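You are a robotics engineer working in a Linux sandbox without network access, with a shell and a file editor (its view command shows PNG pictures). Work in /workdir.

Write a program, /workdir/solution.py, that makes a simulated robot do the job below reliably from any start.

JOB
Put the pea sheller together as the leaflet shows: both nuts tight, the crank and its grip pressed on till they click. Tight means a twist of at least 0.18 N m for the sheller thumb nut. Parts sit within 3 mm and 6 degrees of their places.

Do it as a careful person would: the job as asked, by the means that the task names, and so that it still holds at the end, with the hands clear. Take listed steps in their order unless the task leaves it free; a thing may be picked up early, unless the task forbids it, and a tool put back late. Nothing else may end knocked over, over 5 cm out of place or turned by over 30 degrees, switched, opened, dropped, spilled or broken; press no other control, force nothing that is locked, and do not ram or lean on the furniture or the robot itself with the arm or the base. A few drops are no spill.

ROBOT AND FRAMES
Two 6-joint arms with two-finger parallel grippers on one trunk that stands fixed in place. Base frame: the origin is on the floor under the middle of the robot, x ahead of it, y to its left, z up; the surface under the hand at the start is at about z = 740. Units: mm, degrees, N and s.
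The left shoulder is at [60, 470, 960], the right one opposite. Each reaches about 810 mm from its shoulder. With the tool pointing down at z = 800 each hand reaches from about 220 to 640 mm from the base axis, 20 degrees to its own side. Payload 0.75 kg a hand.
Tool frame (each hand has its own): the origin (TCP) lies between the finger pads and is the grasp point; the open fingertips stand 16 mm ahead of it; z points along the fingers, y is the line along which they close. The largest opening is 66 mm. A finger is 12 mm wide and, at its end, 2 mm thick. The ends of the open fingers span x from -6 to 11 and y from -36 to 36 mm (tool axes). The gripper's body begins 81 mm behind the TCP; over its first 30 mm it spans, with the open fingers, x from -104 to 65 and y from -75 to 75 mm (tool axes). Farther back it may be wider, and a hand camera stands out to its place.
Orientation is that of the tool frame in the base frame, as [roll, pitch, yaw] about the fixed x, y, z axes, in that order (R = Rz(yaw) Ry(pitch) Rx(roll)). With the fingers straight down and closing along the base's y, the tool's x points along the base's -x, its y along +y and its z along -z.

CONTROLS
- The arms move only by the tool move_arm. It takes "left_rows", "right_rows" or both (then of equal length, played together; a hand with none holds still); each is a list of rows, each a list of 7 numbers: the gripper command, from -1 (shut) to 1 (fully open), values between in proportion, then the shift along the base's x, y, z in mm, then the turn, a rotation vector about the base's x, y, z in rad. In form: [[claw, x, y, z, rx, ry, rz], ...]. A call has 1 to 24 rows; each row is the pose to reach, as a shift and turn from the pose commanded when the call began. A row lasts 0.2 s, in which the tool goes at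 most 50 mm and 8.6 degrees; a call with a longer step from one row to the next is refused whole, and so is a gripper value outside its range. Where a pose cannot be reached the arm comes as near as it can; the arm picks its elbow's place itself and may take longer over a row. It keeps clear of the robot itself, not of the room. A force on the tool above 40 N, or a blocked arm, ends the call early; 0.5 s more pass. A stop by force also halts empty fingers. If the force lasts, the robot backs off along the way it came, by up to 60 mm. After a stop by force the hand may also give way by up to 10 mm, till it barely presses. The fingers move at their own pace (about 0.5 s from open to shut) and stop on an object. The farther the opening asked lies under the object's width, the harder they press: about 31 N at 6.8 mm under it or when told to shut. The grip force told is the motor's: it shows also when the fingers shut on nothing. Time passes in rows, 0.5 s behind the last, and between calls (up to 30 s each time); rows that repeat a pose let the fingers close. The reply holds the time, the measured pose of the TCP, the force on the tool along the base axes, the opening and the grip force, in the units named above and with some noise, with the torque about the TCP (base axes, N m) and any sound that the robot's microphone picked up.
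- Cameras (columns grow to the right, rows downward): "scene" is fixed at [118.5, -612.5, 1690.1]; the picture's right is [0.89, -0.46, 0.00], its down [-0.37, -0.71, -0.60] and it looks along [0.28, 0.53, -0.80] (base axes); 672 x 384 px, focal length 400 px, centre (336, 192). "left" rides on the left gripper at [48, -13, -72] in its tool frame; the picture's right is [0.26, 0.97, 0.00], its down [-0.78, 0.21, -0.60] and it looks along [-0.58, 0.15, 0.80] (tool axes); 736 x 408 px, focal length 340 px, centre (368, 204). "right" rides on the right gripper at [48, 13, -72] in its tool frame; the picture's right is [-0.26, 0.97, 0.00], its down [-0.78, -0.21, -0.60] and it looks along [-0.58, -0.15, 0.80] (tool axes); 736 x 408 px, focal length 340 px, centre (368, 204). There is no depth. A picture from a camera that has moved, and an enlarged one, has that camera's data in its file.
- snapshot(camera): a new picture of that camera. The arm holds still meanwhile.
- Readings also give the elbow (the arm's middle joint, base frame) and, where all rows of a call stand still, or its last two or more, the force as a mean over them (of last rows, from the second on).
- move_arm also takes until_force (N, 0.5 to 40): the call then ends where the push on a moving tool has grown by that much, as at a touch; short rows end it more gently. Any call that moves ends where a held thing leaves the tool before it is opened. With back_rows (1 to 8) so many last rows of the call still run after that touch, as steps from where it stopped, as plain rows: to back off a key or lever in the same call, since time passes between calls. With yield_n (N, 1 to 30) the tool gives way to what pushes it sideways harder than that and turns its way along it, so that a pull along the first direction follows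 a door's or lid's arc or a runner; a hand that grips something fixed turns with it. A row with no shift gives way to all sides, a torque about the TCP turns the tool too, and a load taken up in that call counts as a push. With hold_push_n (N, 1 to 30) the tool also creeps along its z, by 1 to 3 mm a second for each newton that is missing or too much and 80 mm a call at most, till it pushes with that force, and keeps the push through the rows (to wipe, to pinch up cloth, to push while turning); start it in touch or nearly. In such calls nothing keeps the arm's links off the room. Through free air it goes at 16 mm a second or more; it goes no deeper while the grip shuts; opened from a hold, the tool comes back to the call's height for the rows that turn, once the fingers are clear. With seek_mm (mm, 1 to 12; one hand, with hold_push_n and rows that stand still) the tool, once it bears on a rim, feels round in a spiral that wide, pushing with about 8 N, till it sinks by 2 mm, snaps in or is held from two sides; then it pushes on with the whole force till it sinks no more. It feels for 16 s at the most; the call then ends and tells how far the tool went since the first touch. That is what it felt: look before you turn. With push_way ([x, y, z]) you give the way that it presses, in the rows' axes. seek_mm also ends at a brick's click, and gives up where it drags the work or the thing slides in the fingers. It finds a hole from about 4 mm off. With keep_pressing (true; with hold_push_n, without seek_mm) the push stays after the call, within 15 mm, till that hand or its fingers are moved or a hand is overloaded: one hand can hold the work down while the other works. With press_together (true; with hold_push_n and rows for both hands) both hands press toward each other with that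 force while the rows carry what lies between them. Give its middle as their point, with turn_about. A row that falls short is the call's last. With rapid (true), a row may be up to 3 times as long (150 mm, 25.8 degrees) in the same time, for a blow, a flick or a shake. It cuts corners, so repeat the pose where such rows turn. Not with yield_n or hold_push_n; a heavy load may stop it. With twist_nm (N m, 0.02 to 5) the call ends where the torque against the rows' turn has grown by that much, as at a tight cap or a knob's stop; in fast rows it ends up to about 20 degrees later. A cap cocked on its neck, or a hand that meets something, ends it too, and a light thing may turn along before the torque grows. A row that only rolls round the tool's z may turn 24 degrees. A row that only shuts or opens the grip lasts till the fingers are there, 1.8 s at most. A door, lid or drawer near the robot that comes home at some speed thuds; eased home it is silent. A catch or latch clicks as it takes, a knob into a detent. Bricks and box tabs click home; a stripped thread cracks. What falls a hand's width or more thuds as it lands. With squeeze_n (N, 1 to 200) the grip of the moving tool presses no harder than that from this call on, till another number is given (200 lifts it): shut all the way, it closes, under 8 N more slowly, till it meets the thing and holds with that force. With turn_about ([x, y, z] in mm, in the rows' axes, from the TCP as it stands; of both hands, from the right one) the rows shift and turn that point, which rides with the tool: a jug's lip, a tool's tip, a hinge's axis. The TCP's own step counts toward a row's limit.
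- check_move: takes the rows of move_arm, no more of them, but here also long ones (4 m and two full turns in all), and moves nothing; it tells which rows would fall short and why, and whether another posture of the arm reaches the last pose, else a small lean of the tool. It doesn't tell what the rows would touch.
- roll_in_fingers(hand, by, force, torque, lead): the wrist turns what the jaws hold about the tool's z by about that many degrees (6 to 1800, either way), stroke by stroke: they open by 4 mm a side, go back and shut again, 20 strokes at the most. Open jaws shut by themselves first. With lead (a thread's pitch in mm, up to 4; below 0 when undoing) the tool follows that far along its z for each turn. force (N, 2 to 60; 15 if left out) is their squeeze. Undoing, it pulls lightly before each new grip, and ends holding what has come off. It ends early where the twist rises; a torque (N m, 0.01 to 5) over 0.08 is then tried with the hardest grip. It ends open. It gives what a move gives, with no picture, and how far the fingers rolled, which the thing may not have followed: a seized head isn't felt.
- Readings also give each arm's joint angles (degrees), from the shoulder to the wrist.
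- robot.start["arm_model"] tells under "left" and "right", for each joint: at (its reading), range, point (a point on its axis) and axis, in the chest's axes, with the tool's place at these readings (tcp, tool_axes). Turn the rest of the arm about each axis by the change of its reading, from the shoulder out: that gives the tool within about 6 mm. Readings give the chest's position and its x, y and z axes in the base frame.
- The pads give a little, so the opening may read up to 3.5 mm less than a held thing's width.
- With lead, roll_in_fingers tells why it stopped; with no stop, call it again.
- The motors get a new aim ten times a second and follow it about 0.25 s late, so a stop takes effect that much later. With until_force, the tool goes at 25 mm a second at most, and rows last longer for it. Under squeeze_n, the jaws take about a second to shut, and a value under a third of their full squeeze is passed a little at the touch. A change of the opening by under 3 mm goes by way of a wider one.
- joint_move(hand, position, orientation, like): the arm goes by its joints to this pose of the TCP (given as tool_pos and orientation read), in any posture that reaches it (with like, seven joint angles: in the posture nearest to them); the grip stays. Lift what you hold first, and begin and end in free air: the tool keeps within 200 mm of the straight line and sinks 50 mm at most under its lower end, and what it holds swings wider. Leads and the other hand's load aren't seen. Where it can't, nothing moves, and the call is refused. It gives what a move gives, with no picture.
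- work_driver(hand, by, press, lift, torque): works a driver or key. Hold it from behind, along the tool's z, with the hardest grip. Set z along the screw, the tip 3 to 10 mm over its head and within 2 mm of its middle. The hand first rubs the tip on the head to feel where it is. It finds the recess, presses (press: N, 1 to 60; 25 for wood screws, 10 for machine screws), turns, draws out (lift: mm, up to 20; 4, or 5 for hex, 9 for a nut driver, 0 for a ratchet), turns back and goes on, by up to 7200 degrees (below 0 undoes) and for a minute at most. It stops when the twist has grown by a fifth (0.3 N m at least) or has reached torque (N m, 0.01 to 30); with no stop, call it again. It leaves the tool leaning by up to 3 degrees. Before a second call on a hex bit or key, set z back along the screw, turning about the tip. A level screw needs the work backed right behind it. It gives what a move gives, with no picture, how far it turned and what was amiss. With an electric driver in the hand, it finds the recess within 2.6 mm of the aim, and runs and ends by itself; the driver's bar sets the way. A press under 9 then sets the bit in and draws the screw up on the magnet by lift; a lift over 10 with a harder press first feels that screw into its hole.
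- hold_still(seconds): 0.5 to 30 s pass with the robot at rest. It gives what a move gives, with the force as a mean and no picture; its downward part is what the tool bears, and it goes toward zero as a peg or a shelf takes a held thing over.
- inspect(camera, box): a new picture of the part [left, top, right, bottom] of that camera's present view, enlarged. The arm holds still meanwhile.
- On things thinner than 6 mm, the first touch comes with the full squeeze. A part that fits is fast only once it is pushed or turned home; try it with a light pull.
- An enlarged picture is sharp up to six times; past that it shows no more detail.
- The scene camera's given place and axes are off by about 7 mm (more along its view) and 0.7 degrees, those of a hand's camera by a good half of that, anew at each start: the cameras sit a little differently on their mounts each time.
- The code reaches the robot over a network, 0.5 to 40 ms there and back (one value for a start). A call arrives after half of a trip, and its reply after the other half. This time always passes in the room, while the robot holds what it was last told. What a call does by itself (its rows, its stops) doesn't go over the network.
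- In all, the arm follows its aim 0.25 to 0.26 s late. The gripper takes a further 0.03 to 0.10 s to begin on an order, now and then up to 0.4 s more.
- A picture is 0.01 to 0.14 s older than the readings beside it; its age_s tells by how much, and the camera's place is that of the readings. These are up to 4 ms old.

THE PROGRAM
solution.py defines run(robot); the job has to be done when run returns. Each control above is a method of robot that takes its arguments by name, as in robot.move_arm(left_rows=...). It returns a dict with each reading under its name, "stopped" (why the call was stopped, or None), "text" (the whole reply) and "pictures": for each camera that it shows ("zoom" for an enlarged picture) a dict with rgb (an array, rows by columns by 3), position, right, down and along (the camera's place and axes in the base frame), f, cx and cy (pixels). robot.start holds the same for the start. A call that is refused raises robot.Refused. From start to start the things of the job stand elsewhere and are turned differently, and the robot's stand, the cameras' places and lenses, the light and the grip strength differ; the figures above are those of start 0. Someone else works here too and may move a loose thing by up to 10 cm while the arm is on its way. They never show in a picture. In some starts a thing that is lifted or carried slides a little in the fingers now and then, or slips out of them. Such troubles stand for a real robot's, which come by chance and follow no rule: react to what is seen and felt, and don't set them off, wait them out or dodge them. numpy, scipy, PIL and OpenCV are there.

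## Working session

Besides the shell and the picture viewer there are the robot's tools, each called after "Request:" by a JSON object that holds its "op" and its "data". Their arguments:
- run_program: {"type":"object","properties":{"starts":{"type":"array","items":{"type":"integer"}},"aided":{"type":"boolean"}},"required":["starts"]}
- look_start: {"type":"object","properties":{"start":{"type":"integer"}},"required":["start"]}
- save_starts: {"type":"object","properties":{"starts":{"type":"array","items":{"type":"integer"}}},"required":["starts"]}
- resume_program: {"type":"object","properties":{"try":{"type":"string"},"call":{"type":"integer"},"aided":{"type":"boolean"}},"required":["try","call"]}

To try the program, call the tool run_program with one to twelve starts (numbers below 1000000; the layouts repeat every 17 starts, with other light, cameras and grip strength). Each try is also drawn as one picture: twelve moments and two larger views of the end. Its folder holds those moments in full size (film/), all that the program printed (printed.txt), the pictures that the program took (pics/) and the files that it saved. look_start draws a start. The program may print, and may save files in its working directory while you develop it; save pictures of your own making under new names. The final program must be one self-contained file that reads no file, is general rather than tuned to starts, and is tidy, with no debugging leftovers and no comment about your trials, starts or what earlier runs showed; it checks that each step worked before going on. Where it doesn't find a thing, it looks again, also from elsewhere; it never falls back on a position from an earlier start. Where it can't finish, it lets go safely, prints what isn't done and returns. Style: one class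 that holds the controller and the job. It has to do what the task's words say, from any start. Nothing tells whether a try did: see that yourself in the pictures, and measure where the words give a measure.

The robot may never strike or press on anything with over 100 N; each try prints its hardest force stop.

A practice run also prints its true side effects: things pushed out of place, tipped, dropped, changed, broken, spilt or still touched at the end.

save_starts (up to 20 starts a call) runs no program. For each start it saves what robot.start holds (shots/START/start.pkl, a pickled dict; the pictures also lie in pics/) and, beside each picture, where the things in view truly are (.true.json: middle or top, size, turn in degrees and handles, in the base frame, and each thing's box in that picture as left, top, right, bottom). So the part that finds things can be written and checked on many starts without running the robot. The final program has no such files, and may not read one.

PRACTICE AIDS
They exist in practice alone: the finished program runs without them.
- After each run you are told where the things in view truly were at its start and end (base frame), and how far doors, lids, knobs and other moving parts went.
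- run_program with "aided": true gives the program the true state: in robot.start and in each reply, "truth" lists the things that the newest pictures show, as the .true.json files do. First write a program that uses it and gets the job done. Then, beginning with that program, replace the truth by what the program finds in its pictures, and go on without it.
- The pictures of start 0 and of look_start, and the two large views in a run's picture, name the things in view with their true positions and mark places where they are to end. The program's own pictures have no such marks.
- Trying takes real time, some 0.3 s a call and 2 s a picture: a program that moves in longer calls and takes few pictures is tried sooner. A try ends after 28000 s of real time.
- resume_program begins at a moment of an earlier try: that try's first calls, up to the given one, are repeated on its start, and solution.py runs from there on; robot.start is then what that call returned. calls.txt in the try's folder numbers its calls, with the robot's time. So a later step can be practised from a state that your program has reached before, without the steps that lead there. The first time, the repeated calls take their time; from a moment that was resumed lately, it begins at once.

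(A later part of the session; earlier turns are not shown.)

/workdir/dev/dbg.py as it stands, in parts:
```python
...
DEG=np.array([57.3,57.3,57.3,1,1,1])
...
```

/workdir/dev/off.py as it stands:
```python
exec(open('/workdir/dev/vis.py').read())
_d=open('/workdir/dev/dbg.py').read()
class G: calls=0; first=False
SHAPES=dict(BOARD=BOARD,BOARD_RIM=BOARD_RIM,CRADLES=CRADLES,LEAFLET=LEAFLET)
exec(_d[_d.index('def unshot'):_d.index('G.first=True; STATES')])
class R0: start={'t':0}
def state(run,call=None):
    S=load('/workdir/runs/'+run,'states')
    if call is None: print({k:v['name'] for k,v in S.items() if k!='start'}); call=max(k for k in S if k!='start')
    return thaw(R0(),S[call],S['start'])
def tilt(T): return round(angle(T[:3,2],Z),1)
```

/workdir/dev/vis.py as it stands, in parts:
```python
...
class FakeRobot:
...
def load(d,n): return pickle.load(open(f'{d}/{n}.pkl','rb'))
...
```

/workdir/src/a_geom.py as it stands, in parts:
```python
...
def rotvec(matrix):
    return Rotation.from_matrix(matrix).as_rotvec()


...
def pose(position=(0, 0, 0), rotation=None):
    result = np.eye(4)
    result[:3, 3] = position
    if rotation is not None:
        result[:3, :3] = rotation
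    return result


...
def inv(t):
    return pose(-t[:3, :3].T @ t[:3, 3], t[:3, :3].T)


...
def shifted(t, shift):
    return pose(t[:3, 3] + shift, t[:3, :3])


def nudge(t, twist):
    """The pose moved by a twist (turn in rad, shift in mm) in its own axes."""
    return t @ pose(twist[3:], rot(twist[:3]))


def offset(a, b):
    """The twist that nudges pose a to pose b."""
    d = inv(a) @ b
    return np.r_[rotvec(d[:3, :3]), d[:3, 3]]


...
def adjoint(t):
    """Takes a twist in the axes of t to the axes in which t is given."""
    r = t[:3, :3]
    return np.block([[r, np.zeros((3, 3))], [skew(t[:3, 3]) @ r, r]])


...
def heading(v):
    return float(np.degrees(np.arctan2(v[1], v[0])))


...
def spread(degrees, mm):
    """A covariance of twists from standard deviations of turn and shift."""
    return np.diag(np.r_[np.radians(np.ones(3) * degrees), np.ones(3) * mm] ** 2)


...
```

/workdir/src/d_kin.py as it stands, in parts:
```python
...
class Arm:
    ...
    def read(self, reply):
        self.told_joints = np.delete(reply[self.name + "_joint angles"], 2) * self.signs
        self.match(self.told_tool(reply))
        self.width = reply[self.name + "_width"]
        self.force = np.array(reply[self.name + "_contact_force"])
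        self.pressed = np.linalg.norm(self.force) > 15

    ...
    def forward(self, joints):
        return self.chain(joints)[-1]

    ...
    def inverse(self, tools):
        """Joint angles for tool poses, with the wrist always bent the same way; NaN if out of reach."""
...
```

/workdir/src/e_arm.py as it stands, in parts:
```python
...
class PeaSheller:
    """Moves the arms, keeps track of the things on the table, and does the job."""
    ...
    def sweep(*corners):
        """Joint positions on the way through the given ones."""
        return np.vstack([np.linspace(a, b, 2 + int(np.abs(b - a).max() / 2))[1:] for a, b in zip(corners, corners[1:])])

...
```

View /workdir/v/a.png

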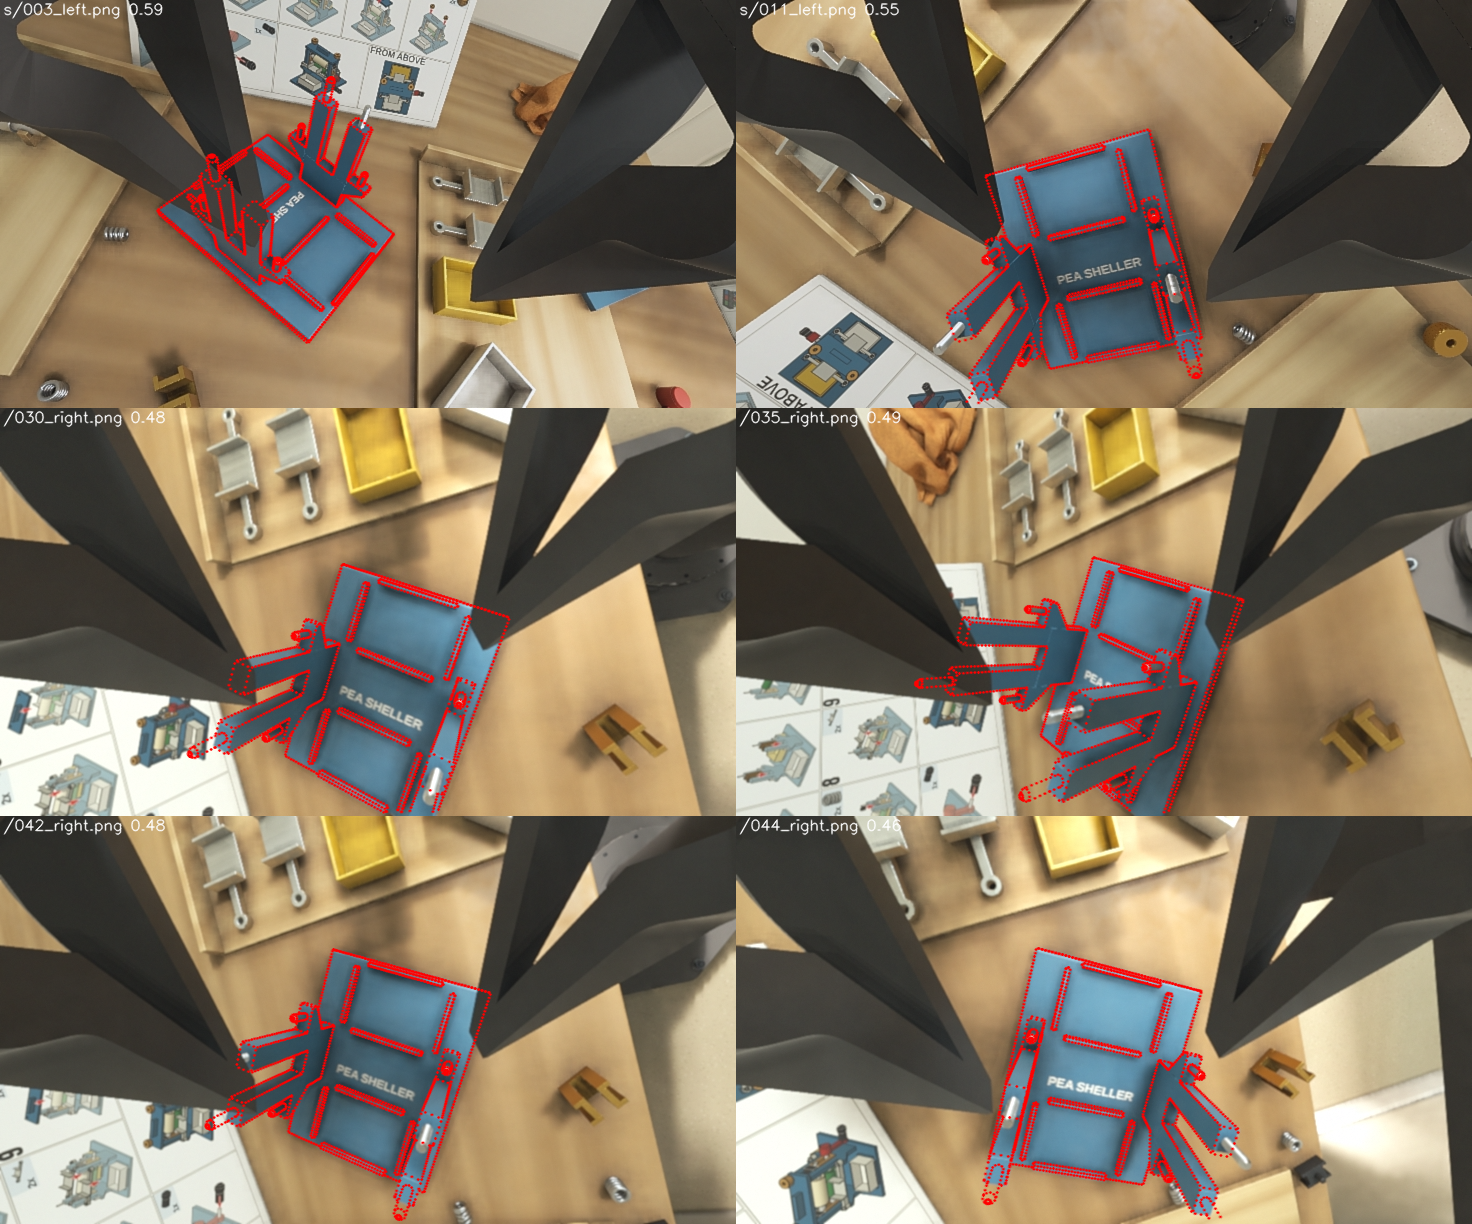

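```bash
cd /workdir && cat > dev/t_99d.py <<'EOF'
exec(open('/workdir/dev/off.py').read())
from scipy.optimize import least_squares
R=FakeRobot(99); j=PeaSheller(R); DEG=np.array([57.3]*3+[1]*3)
obs,F0=pickle.load(open('/workdir/v/o99.pkl','rb'))
sig=np.sqrt(np.diag(j.doubt)); sig[32:35]=(.2,50,50); sig+=1e-9
def res(x,scale=1,show=False,noise=(0.1,0.3)):
    x=x*sig; F=nudge(F0,x[30:]); out=[]
    for h,q,rel,info,s in obs:
        arm=j.arms[h=='right']; e=x[arm.errors]
        cam=shifted(arm.forward(q+e[:6]),e[12:15])@nudge(arm.told_mount,e[6:12])
        g=offset(F,cam@rel); fc=-adjoint(inv(F)@cam)
        C=np.linalg.inv(info)+fc@spread(*noise)@fc.T
        r=np.linalg.solve(np.linalg.cholesky(C),g); out.append(r)
        if show: print(h,q,g*DEG,'chi2 %.0f'%(r@r))
    return np.r_[np.concatenate(out),x/sig/scale]
for scale in (1,5):
    r=least_squares(res,np.zeros(36),args=(scale,)); res(r.x,scale,True); x=r.x*sig
    for a in (x[:15],x[15:30]): print('joints',a[:6],'mount',a[6:12]*DEG,'shoulder',a[12:])
    F=nudge(F0,x[30:]); print('frame',F[:3,3],heading(F[:3,0]),'cost',2*r.cost)
EOF
python3 dev/t_99d.py
```

```text
left [-40.26  15.48  79.3  -14.43  77.1  -31.05] [-0.57  0.08 -0.08  2.54 -2.05 -2.45] chi2 24
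left [-25.71  18.91  80.92 -17.01  75.77 -14.88] [ 0.02  0.1   0.17 -0.06  3.14 -1.61] chi2 40
left [-14.98  29.09  69.72 -16.91  82.76  80.14] [-0.39 -0.05 -0.78 -0.45 -1.82  0.66] chi2 22
left [-60.48  34.9   68.77  47.84  86.81  78.73] [ 0.56 -0.15 -0.51  0.95 -0.01  2.29] chi2 34
left [-37.76  38.16  47.05  14.12  86.69 142.49] [-0.49  0.09 -0.25  0.27 -0.83  1.19] chi2 13
left [-40.31  34.57  53.51  18.74  92.88  76.82] [-0.1   0.09  0.58 -1.33  0.04 -0.71] chi2 16
left [-45.71  31.86  60.05  15.99  94.05   5.67] [ 0.16 -0.25  0.6  -1.25  0.64 -0.03] chi2 23
left [-26.09  34.05  54.82  -0.58  84.05 119.06] [-0.04  0.09 -0.57 -0.3  -0.46  0.77] chi2 9
left [-32.03   4.68 104.67  -5.14  52.85   2.13] [-0.12 -0.12  0.49  0.11 -0.31 -0.75] chi2 15
right [ 57.43  44.22  49.54  -1.65  43.08 139.83] [ 0.19  0.52 -0.05 -5.16  3.41 -1.27] chi2 97
right [ 43.32  35.94  75.03  58.35  23.14 133.66] [ 0.32  0.46 -0.62  0.03  0.08 -0.21] chi2 13
right [ 70.46  52.49  39.57 -33.48  51.16 156.97] [-0.13 -0.62 -0.18  3.03 -0.59  1.76] chi2 25
right [ 43.3   51.05  36.08  33.34  54.54 128.48] [ 0.36  0.67 -0.1  -0.43  0.17  3.43] chi2 30
right [ 43.23  52.27  35.76  34.16  54.66 127.44] [-0.2  -0.22  0.09  0.12 -0.95 -2.65] chi2 15
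right [ 57.72  42.49  50.36  -0.73  40.78 141.75] [ 0.07 -0.51  0.1   2.12 -0.99 -0.48] chi2 13
right [ 43.42  52.49  35.97  33.36  54.24 128.32] [ 0.07  0.5   0.03 -1.14 -0.93 -0.22] chi2 8
right [55.93 42.21 51.15 10.8  49.9  67.6 ] [ 0.36 -0.31  0.4   0.93  0.88 -0.28] chi2 8
joints [ 0.09 -0.06 -0.1  -1.2   0.95  3.35] mount [ 0.24 -0.05  0.07 -1.47  0.98 -3.82] shoulder [0.01 1.37 0.3 ]
joints [-0.03 -0.02 -0.06  0.22  1.22 -1.02] mount [-0.23  0.15  0.09 -0.06 -0.9   0.63] shoulder [ 0.   -1.36 -1.58]
frame [508.1  163.97 740.57] -30.51493548722453 cost 414.2079466657326
left [-40.26  15.48  79.3  -14.43  77.1  -31.05] [-0.48  0.06 -0.07  2.27 -1.94 -2.54] chi2 21
left [-25.71  18.91  80.92 -17.01  75.77 -14.88] [ 0.09  0.06  0.19  0.16  3.26 -1.42] chi2 37
left [-14.98  29.09  69.72 -16.91  82.76  80.14] [-0.36 -0.03 -0.79 -0.25 -1.61  0.98] chi2 22
left [-60.48  34.9   68.77  47.84  86.81  78.73] [ 0.64 -0.18 -0.51  0.7   0.34  1.98] chi2 31
left [-37.76  38.16  47.05  14.12  86.69 142.49] [-0.37  0.12 -0.26  0.29 -0.61  1.16] chi2 10
left [-40.31  34.57  53.51  18.74  92.88  76.82] [-0.03  0.09  0.57 -1.37  0.16 -0.76] chi2 15
left [-45.71  31.86  60.05  15.99  94.05   5.67] [ 0.24 -0.31  0.58 -1.27  0.71 -0.18] chi2 26
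left [-26.09  34.05  54.82  -0.58  84.05 119.06] [ 0.03  0.14 -0.58 -0.24 -0.29  0.91] chi2 10
left [-32.03   4.68 104.67  -5.14  52.85   2.13] [-0.09 -0.17  0.49  0.23 -0.16 -0.66] chi2 15
right [ 57.43  44.22  49.54  -1.65  43.08 139.83] [ 0.27  0.5  -0.08 -5.08  3.51 -1.37] chi2 96
right [ 43.32  35.94  75.03  58.35  23.14 133.66] [ 0.34  0.57 -0.45 -0.34 -0.12 -0.46] chi2 13
right [ 70.46  52.49  39.57 -33.48  51.16 156.97] [ 0.03 -0.65 -0.26  3.11 -0.29  1.69] chi2 25
right [ 43.3   51.05  36.08  33.34  54.54 128.48] [ 0.37  0.65 -0.02 -0.41  0.31  3.51] chi2 30
right [ 43.23  52.27  35.76  34.16  54.66 127.44] [-0.19 -0.23  0.17  0.17 -0.73 -2.55] chi2 14
right [ 57.72  42.49  50.36  -0.73  40.78 141.75] [ 0.14 -0.52  0.08  2.14 -1.08 -0.63] chi2 15
right [ 43.42  52.49  35.97  33.36  54.24 128.32] [ 0.07  0.48  0.11 -1.08 -0.68 -0.11] chi2 6
right [55.93 42.21 51.15 10.8  49.9  67.6 ] [ 0.61 -0.38  0.36  1.09  1.1  -0.35] chi2 9
joints [-0.18 -0.   -0.11 -1.29  0.95  3.19] mount [ 0.2  -0.1   0.03 -1.45  0.82 -4.  ] shoulder [-0.04  2.32  1.1 ]
joints [ 0.05 -0.37  0.26  0.25  1.26 -0.87] mount [-0.41  0.21  0.14 -0.24 -1.23 -0.33] shoulder [ 0.05 -2.31 -3.48]
frame [506.   162.18 741.05] -30.621544693206985 cost 397.4486050993769
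```

```bash
cd /workdir && cat runs/036_start99/pics/030_right.json; echo; python3 - <<'EOF'
import json,glob,numpy as np
for d in sorted(glob.glob('/workdir/runs/03[146]_start*')):
    a={}
    for f in sorted(glob.glob(d+'/pics/*.json')):
        p=json.load(open(f)); a.setdefault(f.split('_')[-1][:-5],[]).append(p.get('age_s',np.nan))
    print(d[-11:],{k:(len(v),round(float(np.nanmin(v)),3),round(float(np.nanmedian(v)),3),round(float(np.nanmax(v)),3)) for k,v in a.items() if k in('left','right')})
EOF
sed -n 60,136p src/f_plan.py
```

```text
{"position": [404.7, 106.7, 1052.3], "right": [0.9224, -0.2175, 0.3193], "down": [-0.2121, -0.9758, -0.0522], "along": [0.323, -0.0196, -0.9461], "f": 340.2, "cx": 368.0, "cy": 204.0, "age_s": 0.124}
031_start54 {'left': (46, 0.013, 0.026, 0.045), 'right': (24, 0.014, 0.032, 0.045)}
031_start55 {'left': (55, 0.019, 0.034, 0.049), 'right': (29, 0.019, 0.036, 0.051)}
031_start56 {'left': (43, 0.015, 0.03, 0.047), 'right': (25, 0.014, 0.027, 0.046)}
031_start57 {'left': (52, 0.066, 0.08, 0.097), 'right': (52, 0.063, 0.076, 0.094)}
031_start58 {'left': (57, 0.088, 0.107, 0.12), 'right': (28, 0.084, 0.105, 0.116)}
031_start59 {'left': (48, 0.019, 0.029, 0.05), 'right': (39, 0.02, 0.036, 0.052)}
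031_start60 {'left': (54, 0.016, 0.034, 0.048), 'right': (42, 0.019, 0.031, 0.052)}
031_start61 {'left': (62, 0.019, 0.033, 0.052), 'right': (35, 0.019, 0.037, 0.051)}
031_start64 {'left': (57, 0.015, 0.034, 0.048), 'right': (39, 0.015, 0.032, 0.047)}
031_start65 {'left': (156, 0.014, 0.031, 0.047), 'right': (104, 0.016, 0.032, 0.049)}
031_start66 {'left': (57, 0.018, 0.034, 0.051), 'right': (30, 0.018, 0.035, 0.049)}
031_start68 {'left': (57, 0.018, 0.036, 0.052), 'right': (34, 0.021, 0.034, 0.053)}
034_start62 {'left': (57, 0.023, 0.039, 0.056), 'right': (31, 0.024, 0.041, 0.056)}
034_start67 {'left': (45, 0.016, 0.035, 0.047), 'right': (32, 0.016, 0.034, 0.048)}
034_start69 {'left': (43, 0.022, 0.039, 0.054), 'right': (25, 0.019, 0.036, 0.05)}
034_start70 {'left': (50, 0.015, 0.031, 0.046), 'right': (45, 0.016, 0.034, 0.048)}
034_start72 {'left': (39, 0.013, 0.03, 0.046), 'right': (28, 0.02, 0.036, 0.051)}
034_start76 {'left': (36, 0.109, 0.124, 0.138), 'right': (36, 0.106, 0.121, 0.138)}
034_start77 {'left': (57, 0.02, 0.039, 0.052), 'right': (41, 0.022, 0.041, 0.054)}
034_start78 {'left': (58, 0.071, 0.086, 0.104), 'right': (28, 0.069, 0.084, 0.101)}
034_start80 {'left': (45, 0.017, 0.037, 0.048), 'right': (25, 0.018, 0.038, 0.05)}
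034_start81 {'left': (54, 0.016, 0.028, 0.048), 'right': (37, 0.021, 0.032, 0.051)}
034_start82 {'left': (179, 0.101, 0.119, 0.134), 'right': (88, 0.101, 0.116, 0.134)}
034_start83 {'left': (115, 0.089, 0.106, 0.122), 'right': (63, 0.095, 0.109, 0.127)}
36_start100 {'left': (63, 0.018, 0.035, 0.05), 'right': (32, 0.017, 0.029, 0.048)}
036_start71 {'left': (56, 0.022, 0.036, 0.054), 'right': (23, 0.021, 0.035, 0.052)}
036_start73 {'left': (51, 0.023, 0.038, 0.055), 'right': (34, 0.023, 0.037, 0.053)}
036_start74 {'left': (48, 0.025, 0.036, 0.056), 'right': (47, 0.024, 0.04, 0.057)}
036_start75 {'left': (44, 0.025, 0.039, 0.054), 'right': (30, 0.022, 0.037, 0.054)}
036_start79 {'left': (46, 0.013, 0.03, 0.045), 'right': (44, 0.019, 0.033, 0.05)}
036_start84 {'left': (38, 0.017, 0.037, 0.049), 'right': (32, 0.019, 0.034, 0.049)}
036_start85 {'left': (60, 0.012, 0.028, 0.044), 'right': (36, 0.017, 0.036, 0.048)}
036_start86 {'left': (43, 0.017, 0.032, 0.05), 'right': (30, 0.016, 0.033, 0.047)}
036_start87 {'left': (34, 0.075, 0.09, 0.108), 'right': (33, 0.074, 0.086, 0.106)}
036_start93 {'left': (46, 0.02, 0.031, 0.051), 'right': (40, 0.018, 0.036, 0.05)}
036_start99 {'left': (10, 0.104, 0.117, 0.128), 'right': (9, 0.103, 0.115, 0.13)}
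            points = apply(arm.hold, arm.load.shape.points[::1 + len(arm.load.shape.points) // 200])
            tools = arm.forward(joints)
            centres = np.concatenate([centres, points @ np.swapaxes(tools[:, :3, :3], 1, 2) + tools[:, None, :3, 3]], 1)
            radii = np.r_[radii, np.zeros(len(points))]
        least = self.room(centres, radii, self.bodies(without) + list(self.furniture.values()), enough)
        least = np.minimum(least, (centres[..., 2] - radii).min(1) - self.table)
        other = self.other(arm)
        return least if alone else np.minimum(least, self.apart(centres, radii, other, other.joints[None], other.width) - 15)

    def apart(self, centres, radii, arm, joints, width):
        """The least distance from each set of balls to an arm in one posture, or in one for each set."""
        theirs, their_radii = self.arm_balls(arm, joints, width)
        ours, some = ((r > 3) | (np.arange(len(r)) % 12 == 0) for r in (radii, their_radii))
        gaps = np.linalg.norm(centres[:, ours, None] - theirs[:, None, some], axis=3)
        return (gaps - radii[ours, None] - their_radii[some]).min((1, 2))

    def other(self, arm):
        return self.arms[arm is self.arms[0]]

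    def nearest(self, place):
        return min(self.arms, key=lambda arm: np.linalg.norm((arm.tool - place)[:3, 3]))

    def rise(self, arm, joints, drift):
        """Joint positions that lift the tool with a drift to the side, drawn in toward the shoulder where need be."""
        tool = arm.forward(joints)
        ups, backs = np.arange(10, self.table + 360 - tool[2, 3], 10), np.arange(0, 200, 4)
        tools = np.tile(tool, (len(ups), len(backs), 1, 1))
        tools[..., :3, 3] += np.outer(ups, Z + drift)[:, None] + np.outer(backs, unit((arm.shoulder - tool[:3, 3]) * (1, 1, 0)))
        path = [joints]
        for options in arm.inverse(tools):
            allowed = (arm.slack(options) > min(arm.slack(joints), 0) - 2) & (np.abs(options - path[-1]).max(1) < 12)
            path.append(options[allowed.argmax()] if allowed.any() else path[-1] - (0, 1.2, 0, 0, 0, 0))

    def route(self, arm, goal, wanted=18.0):
        """Joint positions on a clear way to a posture, lifting the hand as far as that needs, and their clearances."""
        ends = np.array([arm.joints, goal])
        if np.isnan(goal).any():
            raise Setback("the arm doesn't reach there")
        at_ends, random = self.clearance(arm, ends), np.random.default_rng(0)

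        def first_clear(paths):
            best = (-np.inf, None, None)
            for path in paths:
                distances = np.linalg.norm(arm.forward(path)[:, None, :3, 3] - arm.forward(ends)[:, :3, 3], axis=2)
                clearances = self.clearance(arm, path, enough=wanted + 1)
                spare = (clearances - np.minimum((at_ends - 1.5 + 0.06 * distances).min(1), wanted)).min()
                best = max(best, (spare, path, clearances), key=lambda entry: entry[0])
                if spare >= 0:
                    break
            return best

        def ways():
            yield self.sweep(*ends)
            drifts = [0 * X] + [turn(Z, a) @ X * slope for slope in (0.3, 0.8) for a in range(0, 360, 45)]
            rises = [first_clear(self.rise(arm, joints, drift) for drift in drifts)[1] for joints in ends]
            for k, height in enumerate([70, 120, 170, 220, 280, 350, *random.uniform(150, 350, 16)]):
                up, down = (rise[:1 + np.count_nonzero(arm.forward(rise[1:])[:, 2, 3] < self.table + height)] for rise in rises)
                middle = (up[-1] + down[-1]) / 2 + (k > 5) * random.normal((0, -10, 0, 0, 0, 0), (15, 15, 15, 20, 20, 20))
                yield np.vstack([up[1:], self.sweep(up[-1], np.clip(middle, LOWEST, HIGHEST), down[-1]), down[-2::-1]])

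        _, path, clearances = first_clear(ways())
        if clearances.min() < min(4, at_ends.min() - 2.5):
            raise Setback("no clear way for the arm")
        return path, clearances

    def travel(self, arm, goal, pace=1.0):
        """Takes an arm to a posture, more slowly where it passes close to something."""
        path, clearances = self.route(arm, goal)
        self.follow(arm, path, np.clip(minimum_filter1d(clearances, 5) / 18, 0.3, pace))

    def park(self, arm):
        """Takes an arm out of the way, over its own side of the table."""
        tool = pose((300, 430 * arm.side, self.table + 290), np.diag([-1., 1, -1]))
        if np.linalg.norm(arm.tool[:3, 3] - tool[:3, 3]) > 40:
            self.travel(arm, arm.inverse(tool))
```

```bash
cd /workdir && cat > dev/t_99e.py <<'EOF'
exec(open('/workdir/dev/off.py').read())
from scipy.optimize import least_squares
R=FakeRobot(99); j=PeaSheller(R); DEG=np.array([57.3]*3+[1]*3)
obs,F0=pickle.load(open('/workdir/v/o99.pkl','rb'))
sig=np.sqrt(np.diag(j.doubt)); sig[32:35]=(.2,50,50); sig+=1e-9
prev={a.name:(a.joints if a.name=='left' else a.inverse(pose((300,-430,1030),np.diag([-1.,1,-1])))) for a in j.arms}
V=[]
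for h,q,*_ in obs:
    arm=j.arms[h=='right']; p=j.sweep(prev[h],q); T=arm.forward(p[-2:]); dq=p[-1]-p[-2]
    e=max(np.linalg.norm(T[1,:3,3]-T[0,:3,3])/45,np.degrees(np.linalg.norm(rotvec(T[1,:3,:3]@T[0,:3,:3].T)))/7.8,np.abs(dq).max()/9)
    V.append(dq/e if np.abs(q-prev[h]).max()>5 else 0*dq); prev[h]=q
def res(x,mode,show=False,noise=(0.1,0.3)):
    lam=x[36:]; x=x[:36]*sig; F=nudge(F0,x[30:]); out=[]
    for (h,q,rel,info,s),v in zip(obs,V):
        arm=j.arms[h=='right']; e=x[arm.errors]
        dq={'none':0*v,'lag':-lam[0]*v,'lag6':-lam*v,'play':-lam*np.sign(v)}[mode]
        cam=shifted(arm.forward(q+e[:6]+dq),e[12:15])@nudge(arm.told_mount,e[6:12])
        g=offset(F,cam@rel); fc=-adjoint(inv(F)@cam)
        C=np.linalg.inv(info)+fc@spread(*noise)@fc.T
        r=np.linalg.solve(np.linalg.cholesky(C),g); out.append(r)
        if show: print(h,v,g*DEG,'chi2 %.0f'%(r@r))
    return np.r_[np.concatenate(out),x/sig,lam*0.1]
for mode in ('none','lag','lag6','play'):
    r=least_squares(res,np.zeros(42),args=(mode,)); res(r.x,mode,mode=='lag'); print(mode,r.x[36:].round(3)*100,'cost',2*r.cost)
EOF
python3 dev/t_99e.py; cat runs/034_start82/printed.txt runs/034_start83/printed.txt runs/034_start76/printed.txt runs/031_start58/printed.txt| cut -c1-160 | head -70
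```

```text
setback: the spring isn't where it was
setback: as it is held, the pod guide can't be set down there
setback: the arm was stopped: stopped in row 1 (right hand): the held thing left the tool; the commanded pose is now the measured one
stopped: the crank grip couldn't be fitted
not done: crank grip
setback: the yellow hull catcher has moved
setback: the pod guide has moved
setback: the fingers met something on the way to the bridge
setback: the bridge won't go into its seat
stopped: the bridge couldn't be fitted
not done: bridge, thumb nut, thumb nut, crank, crank grip
setback: the bearing fork has moved
setback: the pod guide has left the fingers
setback: the thumb nut has moved
The pea sheller is put together.
setback: the bearing fork won't go into its seat
setback: the spring isn't where it was
The pea sheller is put together.Traceback (most recent call last):
  File "/workdir/dev/t_99e.py", line 9, in <module>
    arm=j.arms[h=='right']; p=j.sweep(prev[h],q); T=arm.forward(p[-2:]); dq=p[-1]-p[-2]
                                                                                  ~^^^^
IndexError: index -2 is out of bounds for axis 0 with size 1
```

```bash
cd /workdir && sed -i 's/p=j.sweep(prev\[h\],q);/p=np.linspace(prev[h],q,30);/' dev/t_99e.py && python3 dev/t_99e.py
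```

```text
none [0. 0. 0. 0. 0. 0.] cost 414.2079466539997
left [ 3.75  4.68 -1.24 -5.76 -6.88  7.43] [-0.19  0.27  0.04 -1.07  0.08 -0.  ] chi2 2
left [ 5.63  1.33  0.63 -1.   -0.51  6.26] [ 0.02 -0.04  0.19  0.36  0.32 -0.37] chi2 2
left [ 0.98  0.93 -1.03  0.01  0.64  8.71] [-0.24 -0.08 -0.06  0.4  -0.48  0.4 ] chi2 2
left [-4.14  0.53 -0.09  5.89  0.37 -0.13] [ 0.21  0.15 -0.05 -0.34  0.21  0.36] chi2 2
left [ 3.21  0.46 -3.07 -4.76 -0.02  9.  ] [-0.06 -0.15  0.24  0.48  0.08  0.34] chi2 3
left [-0.31 -0.44  0.8   0.57  0.76 -8.1 ] [-0.04  0.17 -0.11 -1.05  0.04 -0.77] chi2 3
left [-0.65 -0.33  0.79 -0.33  0.14 -8.56] [ 0.09 -0.04 -0.06 -0.48  0.15 -0.07] chi2 2
left [ 1.56  0.17 -0.42 -1.32 -0.79  9.  ] [ 0.16 -0.06  0.12  0.43  0.17  0.46] chi2 2
left [-0.4  -1.97  3.35 -0.31 -2.1  -7.86] [ 0.19 -0.21 -0.16  1.21  0.05 -0.12] chi2 5
right [ 3.19  4.38 -4.52 -0.11 -2.73  8.67] [-0.03  0.06  0.3  -1.22  1.41  0.91] chi2 15
right [-1.67 -0.98  3.01  7.09 -2.36 -0.73] [ 0.22 -0.06 -0.2   0.21  0.14  0.2 ] chi2 1
right [ 2.66  1.62 -3.47 -9.    2.75  2.29] [-0.23  0.1   0.01 -0.18 -0.39 -0.01] chi2 1
right [-3.66 -0.19 -0.47  9.    0.45 -3.84] [ 0.03  0.16 -0.13 -0.1  -0.39  1.94] chi2 7
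right [-0.  0. -0.  0.  0. -0.] [-0.2  -0.2   0.02  0.31 -0.28 -1.61] chi2 6
right [ 3.74 -2.52  3.77 -9.   -3.58  3.69] [-0.04  0.09  0.04  1.24 -0.73 -0.68] chi2 10
right [-3.78  2.64 -3.8   9.    3.55 -3.54] [-0.08 -0.08 -0.1  -0.32 -0.66 -0.13] chi2 2
right [ 1.15 -0.94  1.39 -2.07 -0.4  -5.57] [ 0.26  0.18 -0.08 -0.25  0.34 -0.22] chi2 2
lag [8.8 0.  0.  0.  0.  0. ] cost 72.47265701207176
lag6 [ 9.7  9.7 10.9  9.9  9.9  6.7] cost 56.16867018929679
play [15.8 10.4 20.4 21.5 18.4 31. ] cost 289.02443158784615
```

```bash
cd /workdir && grep -n "self.reply\|hold_still\|self.robot\.\|self.call(" src/*.py; echo; grep -n "self.look(\|check_frame(\|close_up(" src/h_grasp.py src/i_handle.py src/j_job.py; sed -n 1,22p src/a_geom.py
```

```text
src/e_arm.py:29:        self.reply, self.snapped = robot.start, False
src/e_arm.py:35:            self.reply = getattr(self.robot, control)(**arguments)
src/e_arm.py:36:        except self.robot.Refused as refusal:
src/e_arm.py:38:        self.snapped |= "snap" in str(self.reply.get("heard"))
src/e_arm.py:40:            arm.read(self.reply)
src/e_arm.py:41:        return self.reply
src/e_arm.py:72:            if self.call("move_arm", **rows, **options)["stopped"] or "out of reach" in self.reply["text"]:
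src/e_arm.py:75:                raise Setback("the arm was stopped: %s" % (self.reply["stopped"] or "out of reach"))
src/e_arm.py:105:        stopped = self.call("move_arm", **{arm.name + "_rows": rows}, **options)["stopped"]
src/e_arm.py:115:            self.call("move_arm", **{arm.name + "_rows": [[claw, 0, 0, 0, 0, 0, 0]]}, **options)
src/e_arm.py:122:            picture = self.robot.snapshot(camera=arm.name)["pictures"][arm.name]
src/e_arm.py:124:            whole = View(self.robot.start["pictures"][arm.name], arm.tool @ arm.mount)
src/e_arm.py:128:            picture = self.robot.inspect(camera=arm.name, box=corners)["pictures"]["zoom"]
src/g_find.py:296:            self.calibrate_mount(arm, self.view(arm, self.robot.start["pictures"][arm.name]))
src/h_grasp.py:74:        random = np.random.default_rng(round(self.reply["t"]))
src/i_handle.py:255:            joints, view = arm.inverse(tool), View(self.robot.start["pictures"][arm.name], tool @ arm.mount)
src/j_job.py:151:        return self.reply[arm.name + "_moment"][2]

src/i_handle.py:34:            if not any(self.examine(thing, self.close_up(arm, thing)) for _ in self.views_of(arm, thing, plan.tool, [-60])):
src/i_handle.py:64:        view = self.close_up(arm, thing)
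src/i_handle.py:91:        view, others = self.close_up(arm, thing), self.bodies()
src/i_handle.py:260:                seen = self.check_frame(arm)
src/i_handle.py:272:            seen = self.check_frame(arm)
src/i_handle.py:294:        seen = self.check_frame(arm)
src/i_handle.py:299:        view, others = self.close_up(arm, thing), self.bodies([thing])
src/j_job.py:82:            self.reach_in(arm, self.check_frame(arm) @ inv(frames[0]) @ tools[0])
src/j_job.py:104:            self.check_frame(arm)
src/j_job.py:168:        place, firm = self.check_frame(arm) @ seat.place, False
src/j_job.py:212:        view = self.close_up(arm, crank.thing)
src/j_job.py:246:                self.sight_crank(arm, self.check_frame(arm))
"""Assembles the pea sheller with two arms, guided by the hand cameras.

The parts are described as solids.  Their poses are measured by fitting the
solids' edges to the pictures, and every part is set against the frame as the
same camera sees it, so the arms' own errors drop out.
"""
import collections
import functools
import itertools

import cv2
import numpy as np
from scipy.linalg import block_diag
from scipy.ndimage import minimum_filter1d
from scipy.spatial import ConvexHull
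from scipy.spatial.transform import Rotation

X, Y, Z = np.eye(3)


# ---------------------------------------------------------------- rigid motions
```

```bash
cd /workdir && cat src/i_handle.py
```

```text
    # ------------------------------------------------------------ taking a part and putting it down

    def views_of(self, arm, thing, tool, azimuths):
        """Takes the camera to one view of a part after another; for the first it is turned as in that tool pose, if it can be."""
        rotation, distance = (tool @ arm.mount)[:3, :3], 110 + 1.8 * thing.shape.radius
        for more in (0, 40, 80):
            eye = thing.centre - rotation @ unit((0, -0.23, 1)) * (distance + more)
            joints = arm.inverse(pose(eye, rotation) @ inv(arm.mount))
            if (arm.slack(joints) > 1 and self.clearance(arm, joints)[0] > 12
                    and (thing.seat is not None or self.obscured(thing, eye) < 0.2)):
                self.travel(arm, joints)
                yield
                break
        else:
            if self.lookout(arm, thing.centre, distance + 70, thing=thing):
                yield
        for azimuth in azimuths:
            if self.lookout(arm, thing.centre, distance + 50, 35, azimuth * arm.side, thing):
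                yield

    def lose(self, thing, point):
        """Forgets where a part lies, but notes where to look for it first."""
        self.things.remove(thing)
        self.haunts.append(np.r_[point[:2], self.table])

    def prepare(self, thing, **wishes):
        """Plans a part's next move, and plans it again on a close look with the hand that is to take it."""
        plan = self.plan(thing, **wishes)
        for _ in range(3):
            arm, before = plan.arm, thing.centre
            self.park(self.other(arm))
            self.fingers(arm, OPENING)
            if not any(self.examine(thing, self.close_up(arm, thing)) for _ in self.views_of(arm, thing, plan.tool, [-60])):
                self.lose(thing, before)
                raise Setback("the %s isn't where it was" % thing.kind.name)
            plan = self.plan(thing, **wishes)
            if plan.arm is arm and np.linalg.norm(thing.centre - before) < 15:
                return plan
        self.park(self.other(plan.arm))
        return plan

    def reach_in(self, arm, tool):
        """Takes the open fingers the last way to a tool pose; tells whether they got there."""
        self.straight(arm, tool @ pose((0, 0, -22)), 0.3)
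        self.settle(arm, tool @ pose((0, 0, -22)), way=tool[:3, 2], across=1.2, along=3, degrees=2)
        self.straight(arm, tool, 0.15, free=False)
        return (np.linalg.norm((arm.tool - tool)[:3, 3]) < 7.5
                and self.settle(arm, tool, across=1.5, along=1.2, degrees=2.5, tries=5))

    def back_off(self, arm):
        """Draws the hand back along the fingers, as far as the arm allows."""
        path = arm.trace(self.between(arm.tool, arm.tool @ pose((0, 0, -STANDOFF)), 4), arm.joints)
        if len(path):
            self.follow(arm, path, 0.25, free=False)

    def pick(self, thing, plan):
        arm, tool, width = plan.arm, plan.tool, plan.grasp.width
        joints = arm.inverse(tool)
        gap = next((gap for gap in (7, 5.5) if self.clearance(arm, joints, width + 2 * gap, [thing], True)[0] > 3), 4)
        self.fingers(arm, width + 2 * gap)
        self.travel(arm, arm.inverse(tool @ pose((0, 0, -STANDOFF))))
        hold = inv(tool) @ thing.pose
        view = self.close_up(arm, thing)
        fit = view.fit(thing.shape, thing.pose, thing.covariance + spread(0.5, 0.8), self.screens(thing))
        if fit.length > 40 and fit.score < 0.3:
            raise Setback("the %s has moved" % thing.kind.name)
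        if fit.score > 0.45:
            ray = thing.centre - view.eye
            thing.pose = shifted(fit.pose, 0.5 * ray * (thing.centre - apply(fit.pose, thing.shape.centre))[2] / ray[2])
        tool = thing.pose @ inv(hold)
        if not self.reach_in(arm, tool):
            self.back_off(arm)
            raise Setback("the fingers met something on the way to the " + thing.kind.name)
        across = max((hold @ thing.kind.twins @ plan.grasp.tool)[:, :3, 1], key=lambda axis: axis[1])
        squared = PAD @ pose(rotation=swing(across, Y)) @ inv(PAD) @ hold
        arm.hold = inv(nudge(np.eye(4), offset(tool, arm.tool) * (0, 1, 0, 1, 0, 1))) @ squared
        self.fingers(arm, 0)
        if abs(arm.width + 0.8 - width) > min(3.5, 0.6 * width):
            self.fingers(arm, width + 2 * gap)
            self.back_off(arm)
            raise Setback("the fingers didn't close on the %s as they should" % thing.kind.name)
        arm.load, arm.pinched = thing, arm.width
        self.straight(arm, shifted(tool, 30 * Z), 0.25, free=False)

    def gauge(self, arm):
        """Measures how the part sits in the fingers, in which it may have slid or turned."""
        thing = arm.load
        self.check_load(arm)
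        thing.pose = arm.tool @ arm.hold
        view, others = self.close_up(arm, thing), self.bodies()
        tool = view.fingers[0][1]
        about, firm = adjoint(inv(arm.hold) @ PAD), 0.25 if thing.kind.vague else 1
        snug, slid = (about @ spread(firm * np.array(degrees), mm) @ about.T
                      for degrees, mm in (((1.2, 3, 1.5), (1.2, 0.4, 1.2)), ((1.5, 8, 2), (3, 0.4, 3))))
        best = first = view.fit(thing.shape, tool @ arm.hold, snug, others, rounds=12)
        slips, to_beat = list(itertools.product((0, -4, 4), (0, -4, 4, 8))), first.support
        for enough, shifts, turns, search in ((0.75, slips, (0, -12, 12), (2.5, 9)),
                                              (0.65, slips[:1], range(-60, 61, 5), (6, 15)),
                                              (0.45, slips, (-25, 25, -40, 40, -55, 55), (2.5, 9))):
            if best.score >= (0.38 if thing.kind.vague else enough):
                break
            for (x, z), degrees in itertools.product(shifts, turns):
                guess = tool @ PAD @ pose((x, 0, z), turn(Y, firm * degrees)) @ inv(PAD) @ arm.hold
                fit = view.fit(thing.shape, guess, slid, others, None, *search)
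                support = fit.support - 0.4 * np.degrees(np.linalg.norm(offset(first.pose, fit.pose)[:3]))
                if fit.score > first.score + 0.1 and support > to_beat:
                    best, to_beat = fit, support
        if best.score < 0.3 or best.length < 40:
            raise Setback("the %s isn't seen in the fingers as it should be" % thing.kind.name)
        arm.hold = inv(tool) @ best.pose

    def unmoved(self, arm):
        """Tells whether the part still sits in the fingers as it did when it was last measured."""
        before = apply(arm.hold, arm.load.shape.corners)
        self.gauge(arm)
        return np.linalg.norm(apply(arm.hold, arm.load.shape.corners) - before, axis=1).max() < 2.3

    def check_load(self, arm):
        """Notices by the opening that the part has slipped out."""
        if arm.width < max(0.4 * arm.pinched, arm.pinched - 12):
            thing, arm.load = arm.load, None
            self.lose(thing, arm.tool[:3, 3])
            raise Setback("the %s has left the fingers" % thing.kind.name)

    def easiest(self, arm, place, twins, exit, gap):
        """Of those twins, the one in which the load is best set down at a place."""
        costs = self.rate(arm, arm.load, place @ twins @ inv(arm.hold), arm.width, exit, gap, 1.5)
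        if not np.isfinite(costs).any():
            raise Setback("as it is held, the %s can't be set down there" % arm.load.kind.name)
        return twins[costs.argmin()]

    def bring(self, arm, place, exit, gap):
        """Carries the load to where it is lined up with a place; gives the twin that it is to take there."""
        self.gauge(arm)
        twin = self.easiest(arm, place, arm.load.kind.twins, exit, gap)
        self.travel(arm, arm.inverse(shifted(place @ twin @ inv(arm.hold), exit)), 0.8)
        self.check_load(arm)
        return twin

    def push(self, arm, tool, way, most):
        """Moves to a tool pose and, where the hand falls short, aims up to most mm beyond; gives what is lacking."""
        self.straight(arm, tool, 0.12, free=False)
        beyond = 0.0
        while (short := (tool - arm.tool)[:3, 3] @ way) > 1 and beyond < most:
            beyond = min(beyond + max(short, 2), most)
            self.follow(arm, arm.inverse(shifted(tool, beyond * way)), 0.12, free=False)
        return short

    def release(self, arm, gap):
        thing = arm.load
        self.check_load(arm)
        self.relax(arm)
        thing.pose, thing.covariance, thing.view = arm.tool @ arm.hold, spread(3, 2), None
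        arm.load = None
        self.fingers(arm, arm.width + 1 + 2 * gap)
        self.back_off(arm)

    def put_down(self, arm, place):
        twin = self.bring(arm, place, 30 * Z, 4)
        self.gauge(arm)
        tool = place @ twin @ inv(arm.hold)
        self.straight(arm, shifted(tool, 8 * Z), 0.3)
        self.settle(arm, shifted(tool, 8 * Z), across=2.5, along=2, degrees=2, tries=3)
        if self.push(arm, shifted(tool, -1.0 * Z), -Z, 2) > 8.5:
            self.straight(arm, shifted(tool, 30 * Z), 0.25, free=False)
            raise Setback("something lies where the %s was to go" % arm.load.kind.name)
        self.release(arm, 4)

    def set_aside(self, arm):
        """Puts the load down wherever that is easiest; if it can't be measured in the hand, by feel."""
        thing = arm.load
        for up in (thing.kind.ups[0], *thing.kind.ups):
            try:
                self.gauge(arm)
                places = self.spots(thing, up)
                costs = self.strain(arm, places[:, None] @ thing.kind.twins @ inv(arm.hold))[0].min(1)
                costs += np.linalg.norm(places[:, :3, 3] - arm.tool[:3, 3], axis=1) / 150
                for place in places[np.argsort(costs)[:12]]:
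                    if np.isfinite(self.rate(arm, thing, place @ thing.kind.twins @ inv(arm.hold), arm.width, 30 * Z, 4)).any():
                        return self.put_down(arm, place)
            except Setback:
                if arm.load is None:
                    return
        cells = self.cells()
        cells = cells[(cells[:, 0] > self.top[0, 0] + thing.shape.radius + 60) & (np.abs(cells[:, 1] - self.frame[1, 3]) < 450)]
        tools = np.array([pose(cell + Z * (thing.shape.radius + 50), np.diag([-1., 1, -1])) for cell in cells])
        space = self.room(cells[:, None] + 15 * Z, np.zeros(1), self.bodies() + [self.furniture[arm.name + " rim"]], 100)
        tool = tools[np.argmin(self.strain(arm, tools)[0] - space / 5)]
        self.travel(arm, arm.inverse(tool))
        self.settle(arm, tool, across=4, along=1.5, degrees=4)
        for height in np.arange(tool[2, 3], self.ground(tool[:3, 3]) + 15, -4):
            if self.push(arm, shifted(tool, (height - tool[2, 3]) * Z), -Z, 2) > 3.5:
                break
        self.release(arm, 8)
        self.lose(thing, tool[:3, 3])

    # ------------------------------------------------------------ setting a part in its seat

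    def feed(self, arm, tool, way, stages):
        """Moves the load to so many mm before a tool pose, stage by stage, circling lightly wherever it bears."""
        around = swing(Z, way)
        for left in stages:
            goal = shifted(tool, -way * left)
            short = self.push(arm, goal, way, 2)
            last = left == stages[-1] and arm.load.kind not in ROLLERS
            radii, enough = ((2,), 5.5) if last and len(stages) > 1 else ((2, 3, 4), 4.4 if last else 2.8)
            for radius in radii:
                if short > 2.8:
                    circle = [shifted(goal, way + around @ turn(Z, a) @ X * radius) for a in range(0, 361, 30)]
                    self.follow(arm, arm.inverse(np.array(circle + [goal])), 0.15, free=False)
                    short = (goal - arm.tool)[:3, 3] @ way
            self.check_load(arm)
            if short > enough:
                return False
        return True

    def line_up(self, arm, tool, spot, way):
        self.straight(arm, tool, 0.25)
        self.settle(arm, tool, spot, way, degrees=np.clip(35 / arm.load.shape.radius, 0.5, 1.2))

    def hook_in(self, arm, place):
        """Lowers a roller's collars between the forks, whose mouth it meets at that place; tells whether they are in.

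        One end goes first and presses its fork outward, which makes room for the other."""
        along, across, held = self.frame[:3, 0], self.frame[:3, 1], arm.hold
        ways = [np.array([pose(place[:3, 3] + end * shift * along + height * Z, turn(across, end * tilt) @ place[:3, :3])
                          for tilt, shift, height in ((7, -3, 12), (7, -3, 0), (7, 3.5, 0), (0, 3.5, -8))]) @ inv(held)
                for end in (1, -1)]
        above, *tools = min(ways, key=lambda tools: np.minimum(self.rate(arm, arm.load, tools, arm.width, 0 * Z, 0, 4), 99).sum())
        self.line_up(arm, above, held[:3, 3], -Z)
        if not self.feed(arm, tools[0], -Z, [0]):
            return False
        path = [tool for start, end in itertools.pairwise(tools) for tool in self.between(start, end, 2)]
        self.follow(arm, arm.inverse(np.array(path)), 0.12, free=False)
        self.gauge(arm)
        return angle(held[:3, 2], arm.hold[:3, 2]) < 4.2

    def withdraw(self, arm, seat):
        """Draws the load straight back, if it is at its seat; if it sticks, it is left there."""
        thing, way = arm.load, self.frame[:3, :3] @ seat.way
        left = apply(self.frame @ seat.place, thing.shape.centre) - apply(arm.tool @ arm.hold, thing.shape.centre)
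        if np.linalg.norm(left) < seat.lift - 4:
            self.relax(arm)
            for tool in self.between(arm.tool, shifted(arm.tool, -way * (seat.lift - left @ way)), 12):
                if self.push(arm, tool, -way, 3) > 7:
                    self.release(arm, 2.5)
                    raise Setback("the %s is stuck" % thing.kind.name)

    def peek(self, arm):
        """The frame's pose as seen from a little to the side, for a hand whose load hides it."""
        here = arm.tool
        for mm, degrees in itertools.product((50, 90, 130), range(0, 360, 45)):
            tool = shifted(here, mm * (turn(Z, degrees) @ X + 0.3 * Z))
            joints, view = arm.inverse(tool), View(self.robot.start["pictures"][arm.name], tool @ arm.mount)
            others = self.bodies([FRAME]) + [(arm.load.shape, tool @ arm.hold), (finger_shape(round(arm.width, 1)), tool)]
            if (arm.slack(joints) > 1 and self.clearance(arm, joints)[0] > 8
                    and view.visible(FRAME.shape, self.frame, others)[3] > 300):
                self.travel(arm, joints, 0.5)
                seen = self.check_frame(arm)
                self.travel(arm, arm.inverse(here), 0.5)
                return seen
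        return self.frame

    def insert(self, arm, seat):
        """Lines the load up with its seat, as one camera sees both, and feeds it in; gives the tool pose that seats it.

        In a shallow seat the depth reached proves little, so there the part must also have stayed put in the fingers."""
        stages = [left for left in seat.mouth - np.array([6, 13, 30, 50, 68]) if left > seat.proud + 3] + [seat.proud - 0.5]
        twin, held = self.bring(arm, self.frame @ seat.place, self.exit(seat), 2.5), arm.hold
        for attempt in range(4):
            seen = self.check_frame(arm)
            if attempt and seen is self.frame:
                seen = self.peek(arm)
            if seat.kind is GRIP:
                self.sight_crank(arm, seen)
            self.gauge(arm)
            place, way = seen @ seat.place @ twin, seen[:3, :3] @ seat.way
            if np.degrees(np.linalg.norm(offset(held, arm.hold)[:3])) > 5:
                self.easiest(arm, seen @ seat.place, twin[None], self.exit(seat), 2.5)
            tool = place @ inv(arm.hold)
            if seat.kind not in ROLLERS:
                self.line_up(arm, shifted(tool, -way * (seat.mouth + 5)), (arm.hold @ inv(twin))[:3, 3], way)
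            started = seat.kind not in ROLLERS or self.hook_in(arm, shifted(place, -way * seat.mouth))
            if started and self.feed(arm, tool, way, stages) and (len(stages) > 1 or self.unmoved(arm)):
                return tool
            self.withdraw(arm, seat)
        self.mishaps.append((arm, tool))
        raise Setback("the %s won't go into its seat" % seat.kind.name)

    def misfit(self, arm, seat):
        """Fits a part at its seat in a new picture; gives the fit and how far off it is, as a twist in the seat's axes."""
        thing = seat.thing
        seen = self.check_frame(arm)
        if seat.kind in (CRANK, GRIP):
            self.sight_crank(arm, seen)
        way = np.r_[0, 0, 0, seat.way @ seat.place[:3, :3]]
        place = nudge(seen @ seat.place, -seat.height * way)
        view, others = self.close_up(arm, thing), self.bodies([thing])
        best = first = view.fit(thing.shape, place, spread(2, 1) + 9 * np.outer(way, way), others, reach=3, rounds=12)
        for high in np.arange(4, seat.mouth + 5, 4) if first.score < 0.6 else ():
            fit = view.fit(thing.shape, nudge(place, -high * way), spread(5, 2), others, reach=3, rounds=12)
            if fit.score > first.score + 0.15 and fit.support > best.support:
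                best = fit
        return best, offset(place, best.pose)

    def verify(self, seat):
        """Looks, if need be from several sides, whether a part sits in its seat; if not, it counts as loose again."""
        thing = seat.thing
        thing.pose = self.frame @ seat.place
        arm, fits = self.nearest(thing.pose), [Fit(thing.pose)]
        for _ in self.views_of(arm, thing, arm.tool, (-100, 20, 170)):
            fit, error = self.misfit(arm, seat)
            turned, moved = np.linalg.norm(error[:3]), np.linalg.norm(error[3:])
            if fit.score > 0.42 and moved < 4.5 and np.degrees(turned) < 6 and moved + turned * thing.shape.radius < 6.5:
                return
            fits.append(fit)
        best = max(fits, key=lambda fit: fit.score)
        thing.seat, seat.thing = None, None
        thing.pose, thing.covariance, thing.view = best.pose, spread(3, 2), None
        if best.score < 0.42:
            self.lose(thing, thing.centre)
        raise Setback("the %s doesn't sit in its seat" % seat.kind.name)
```

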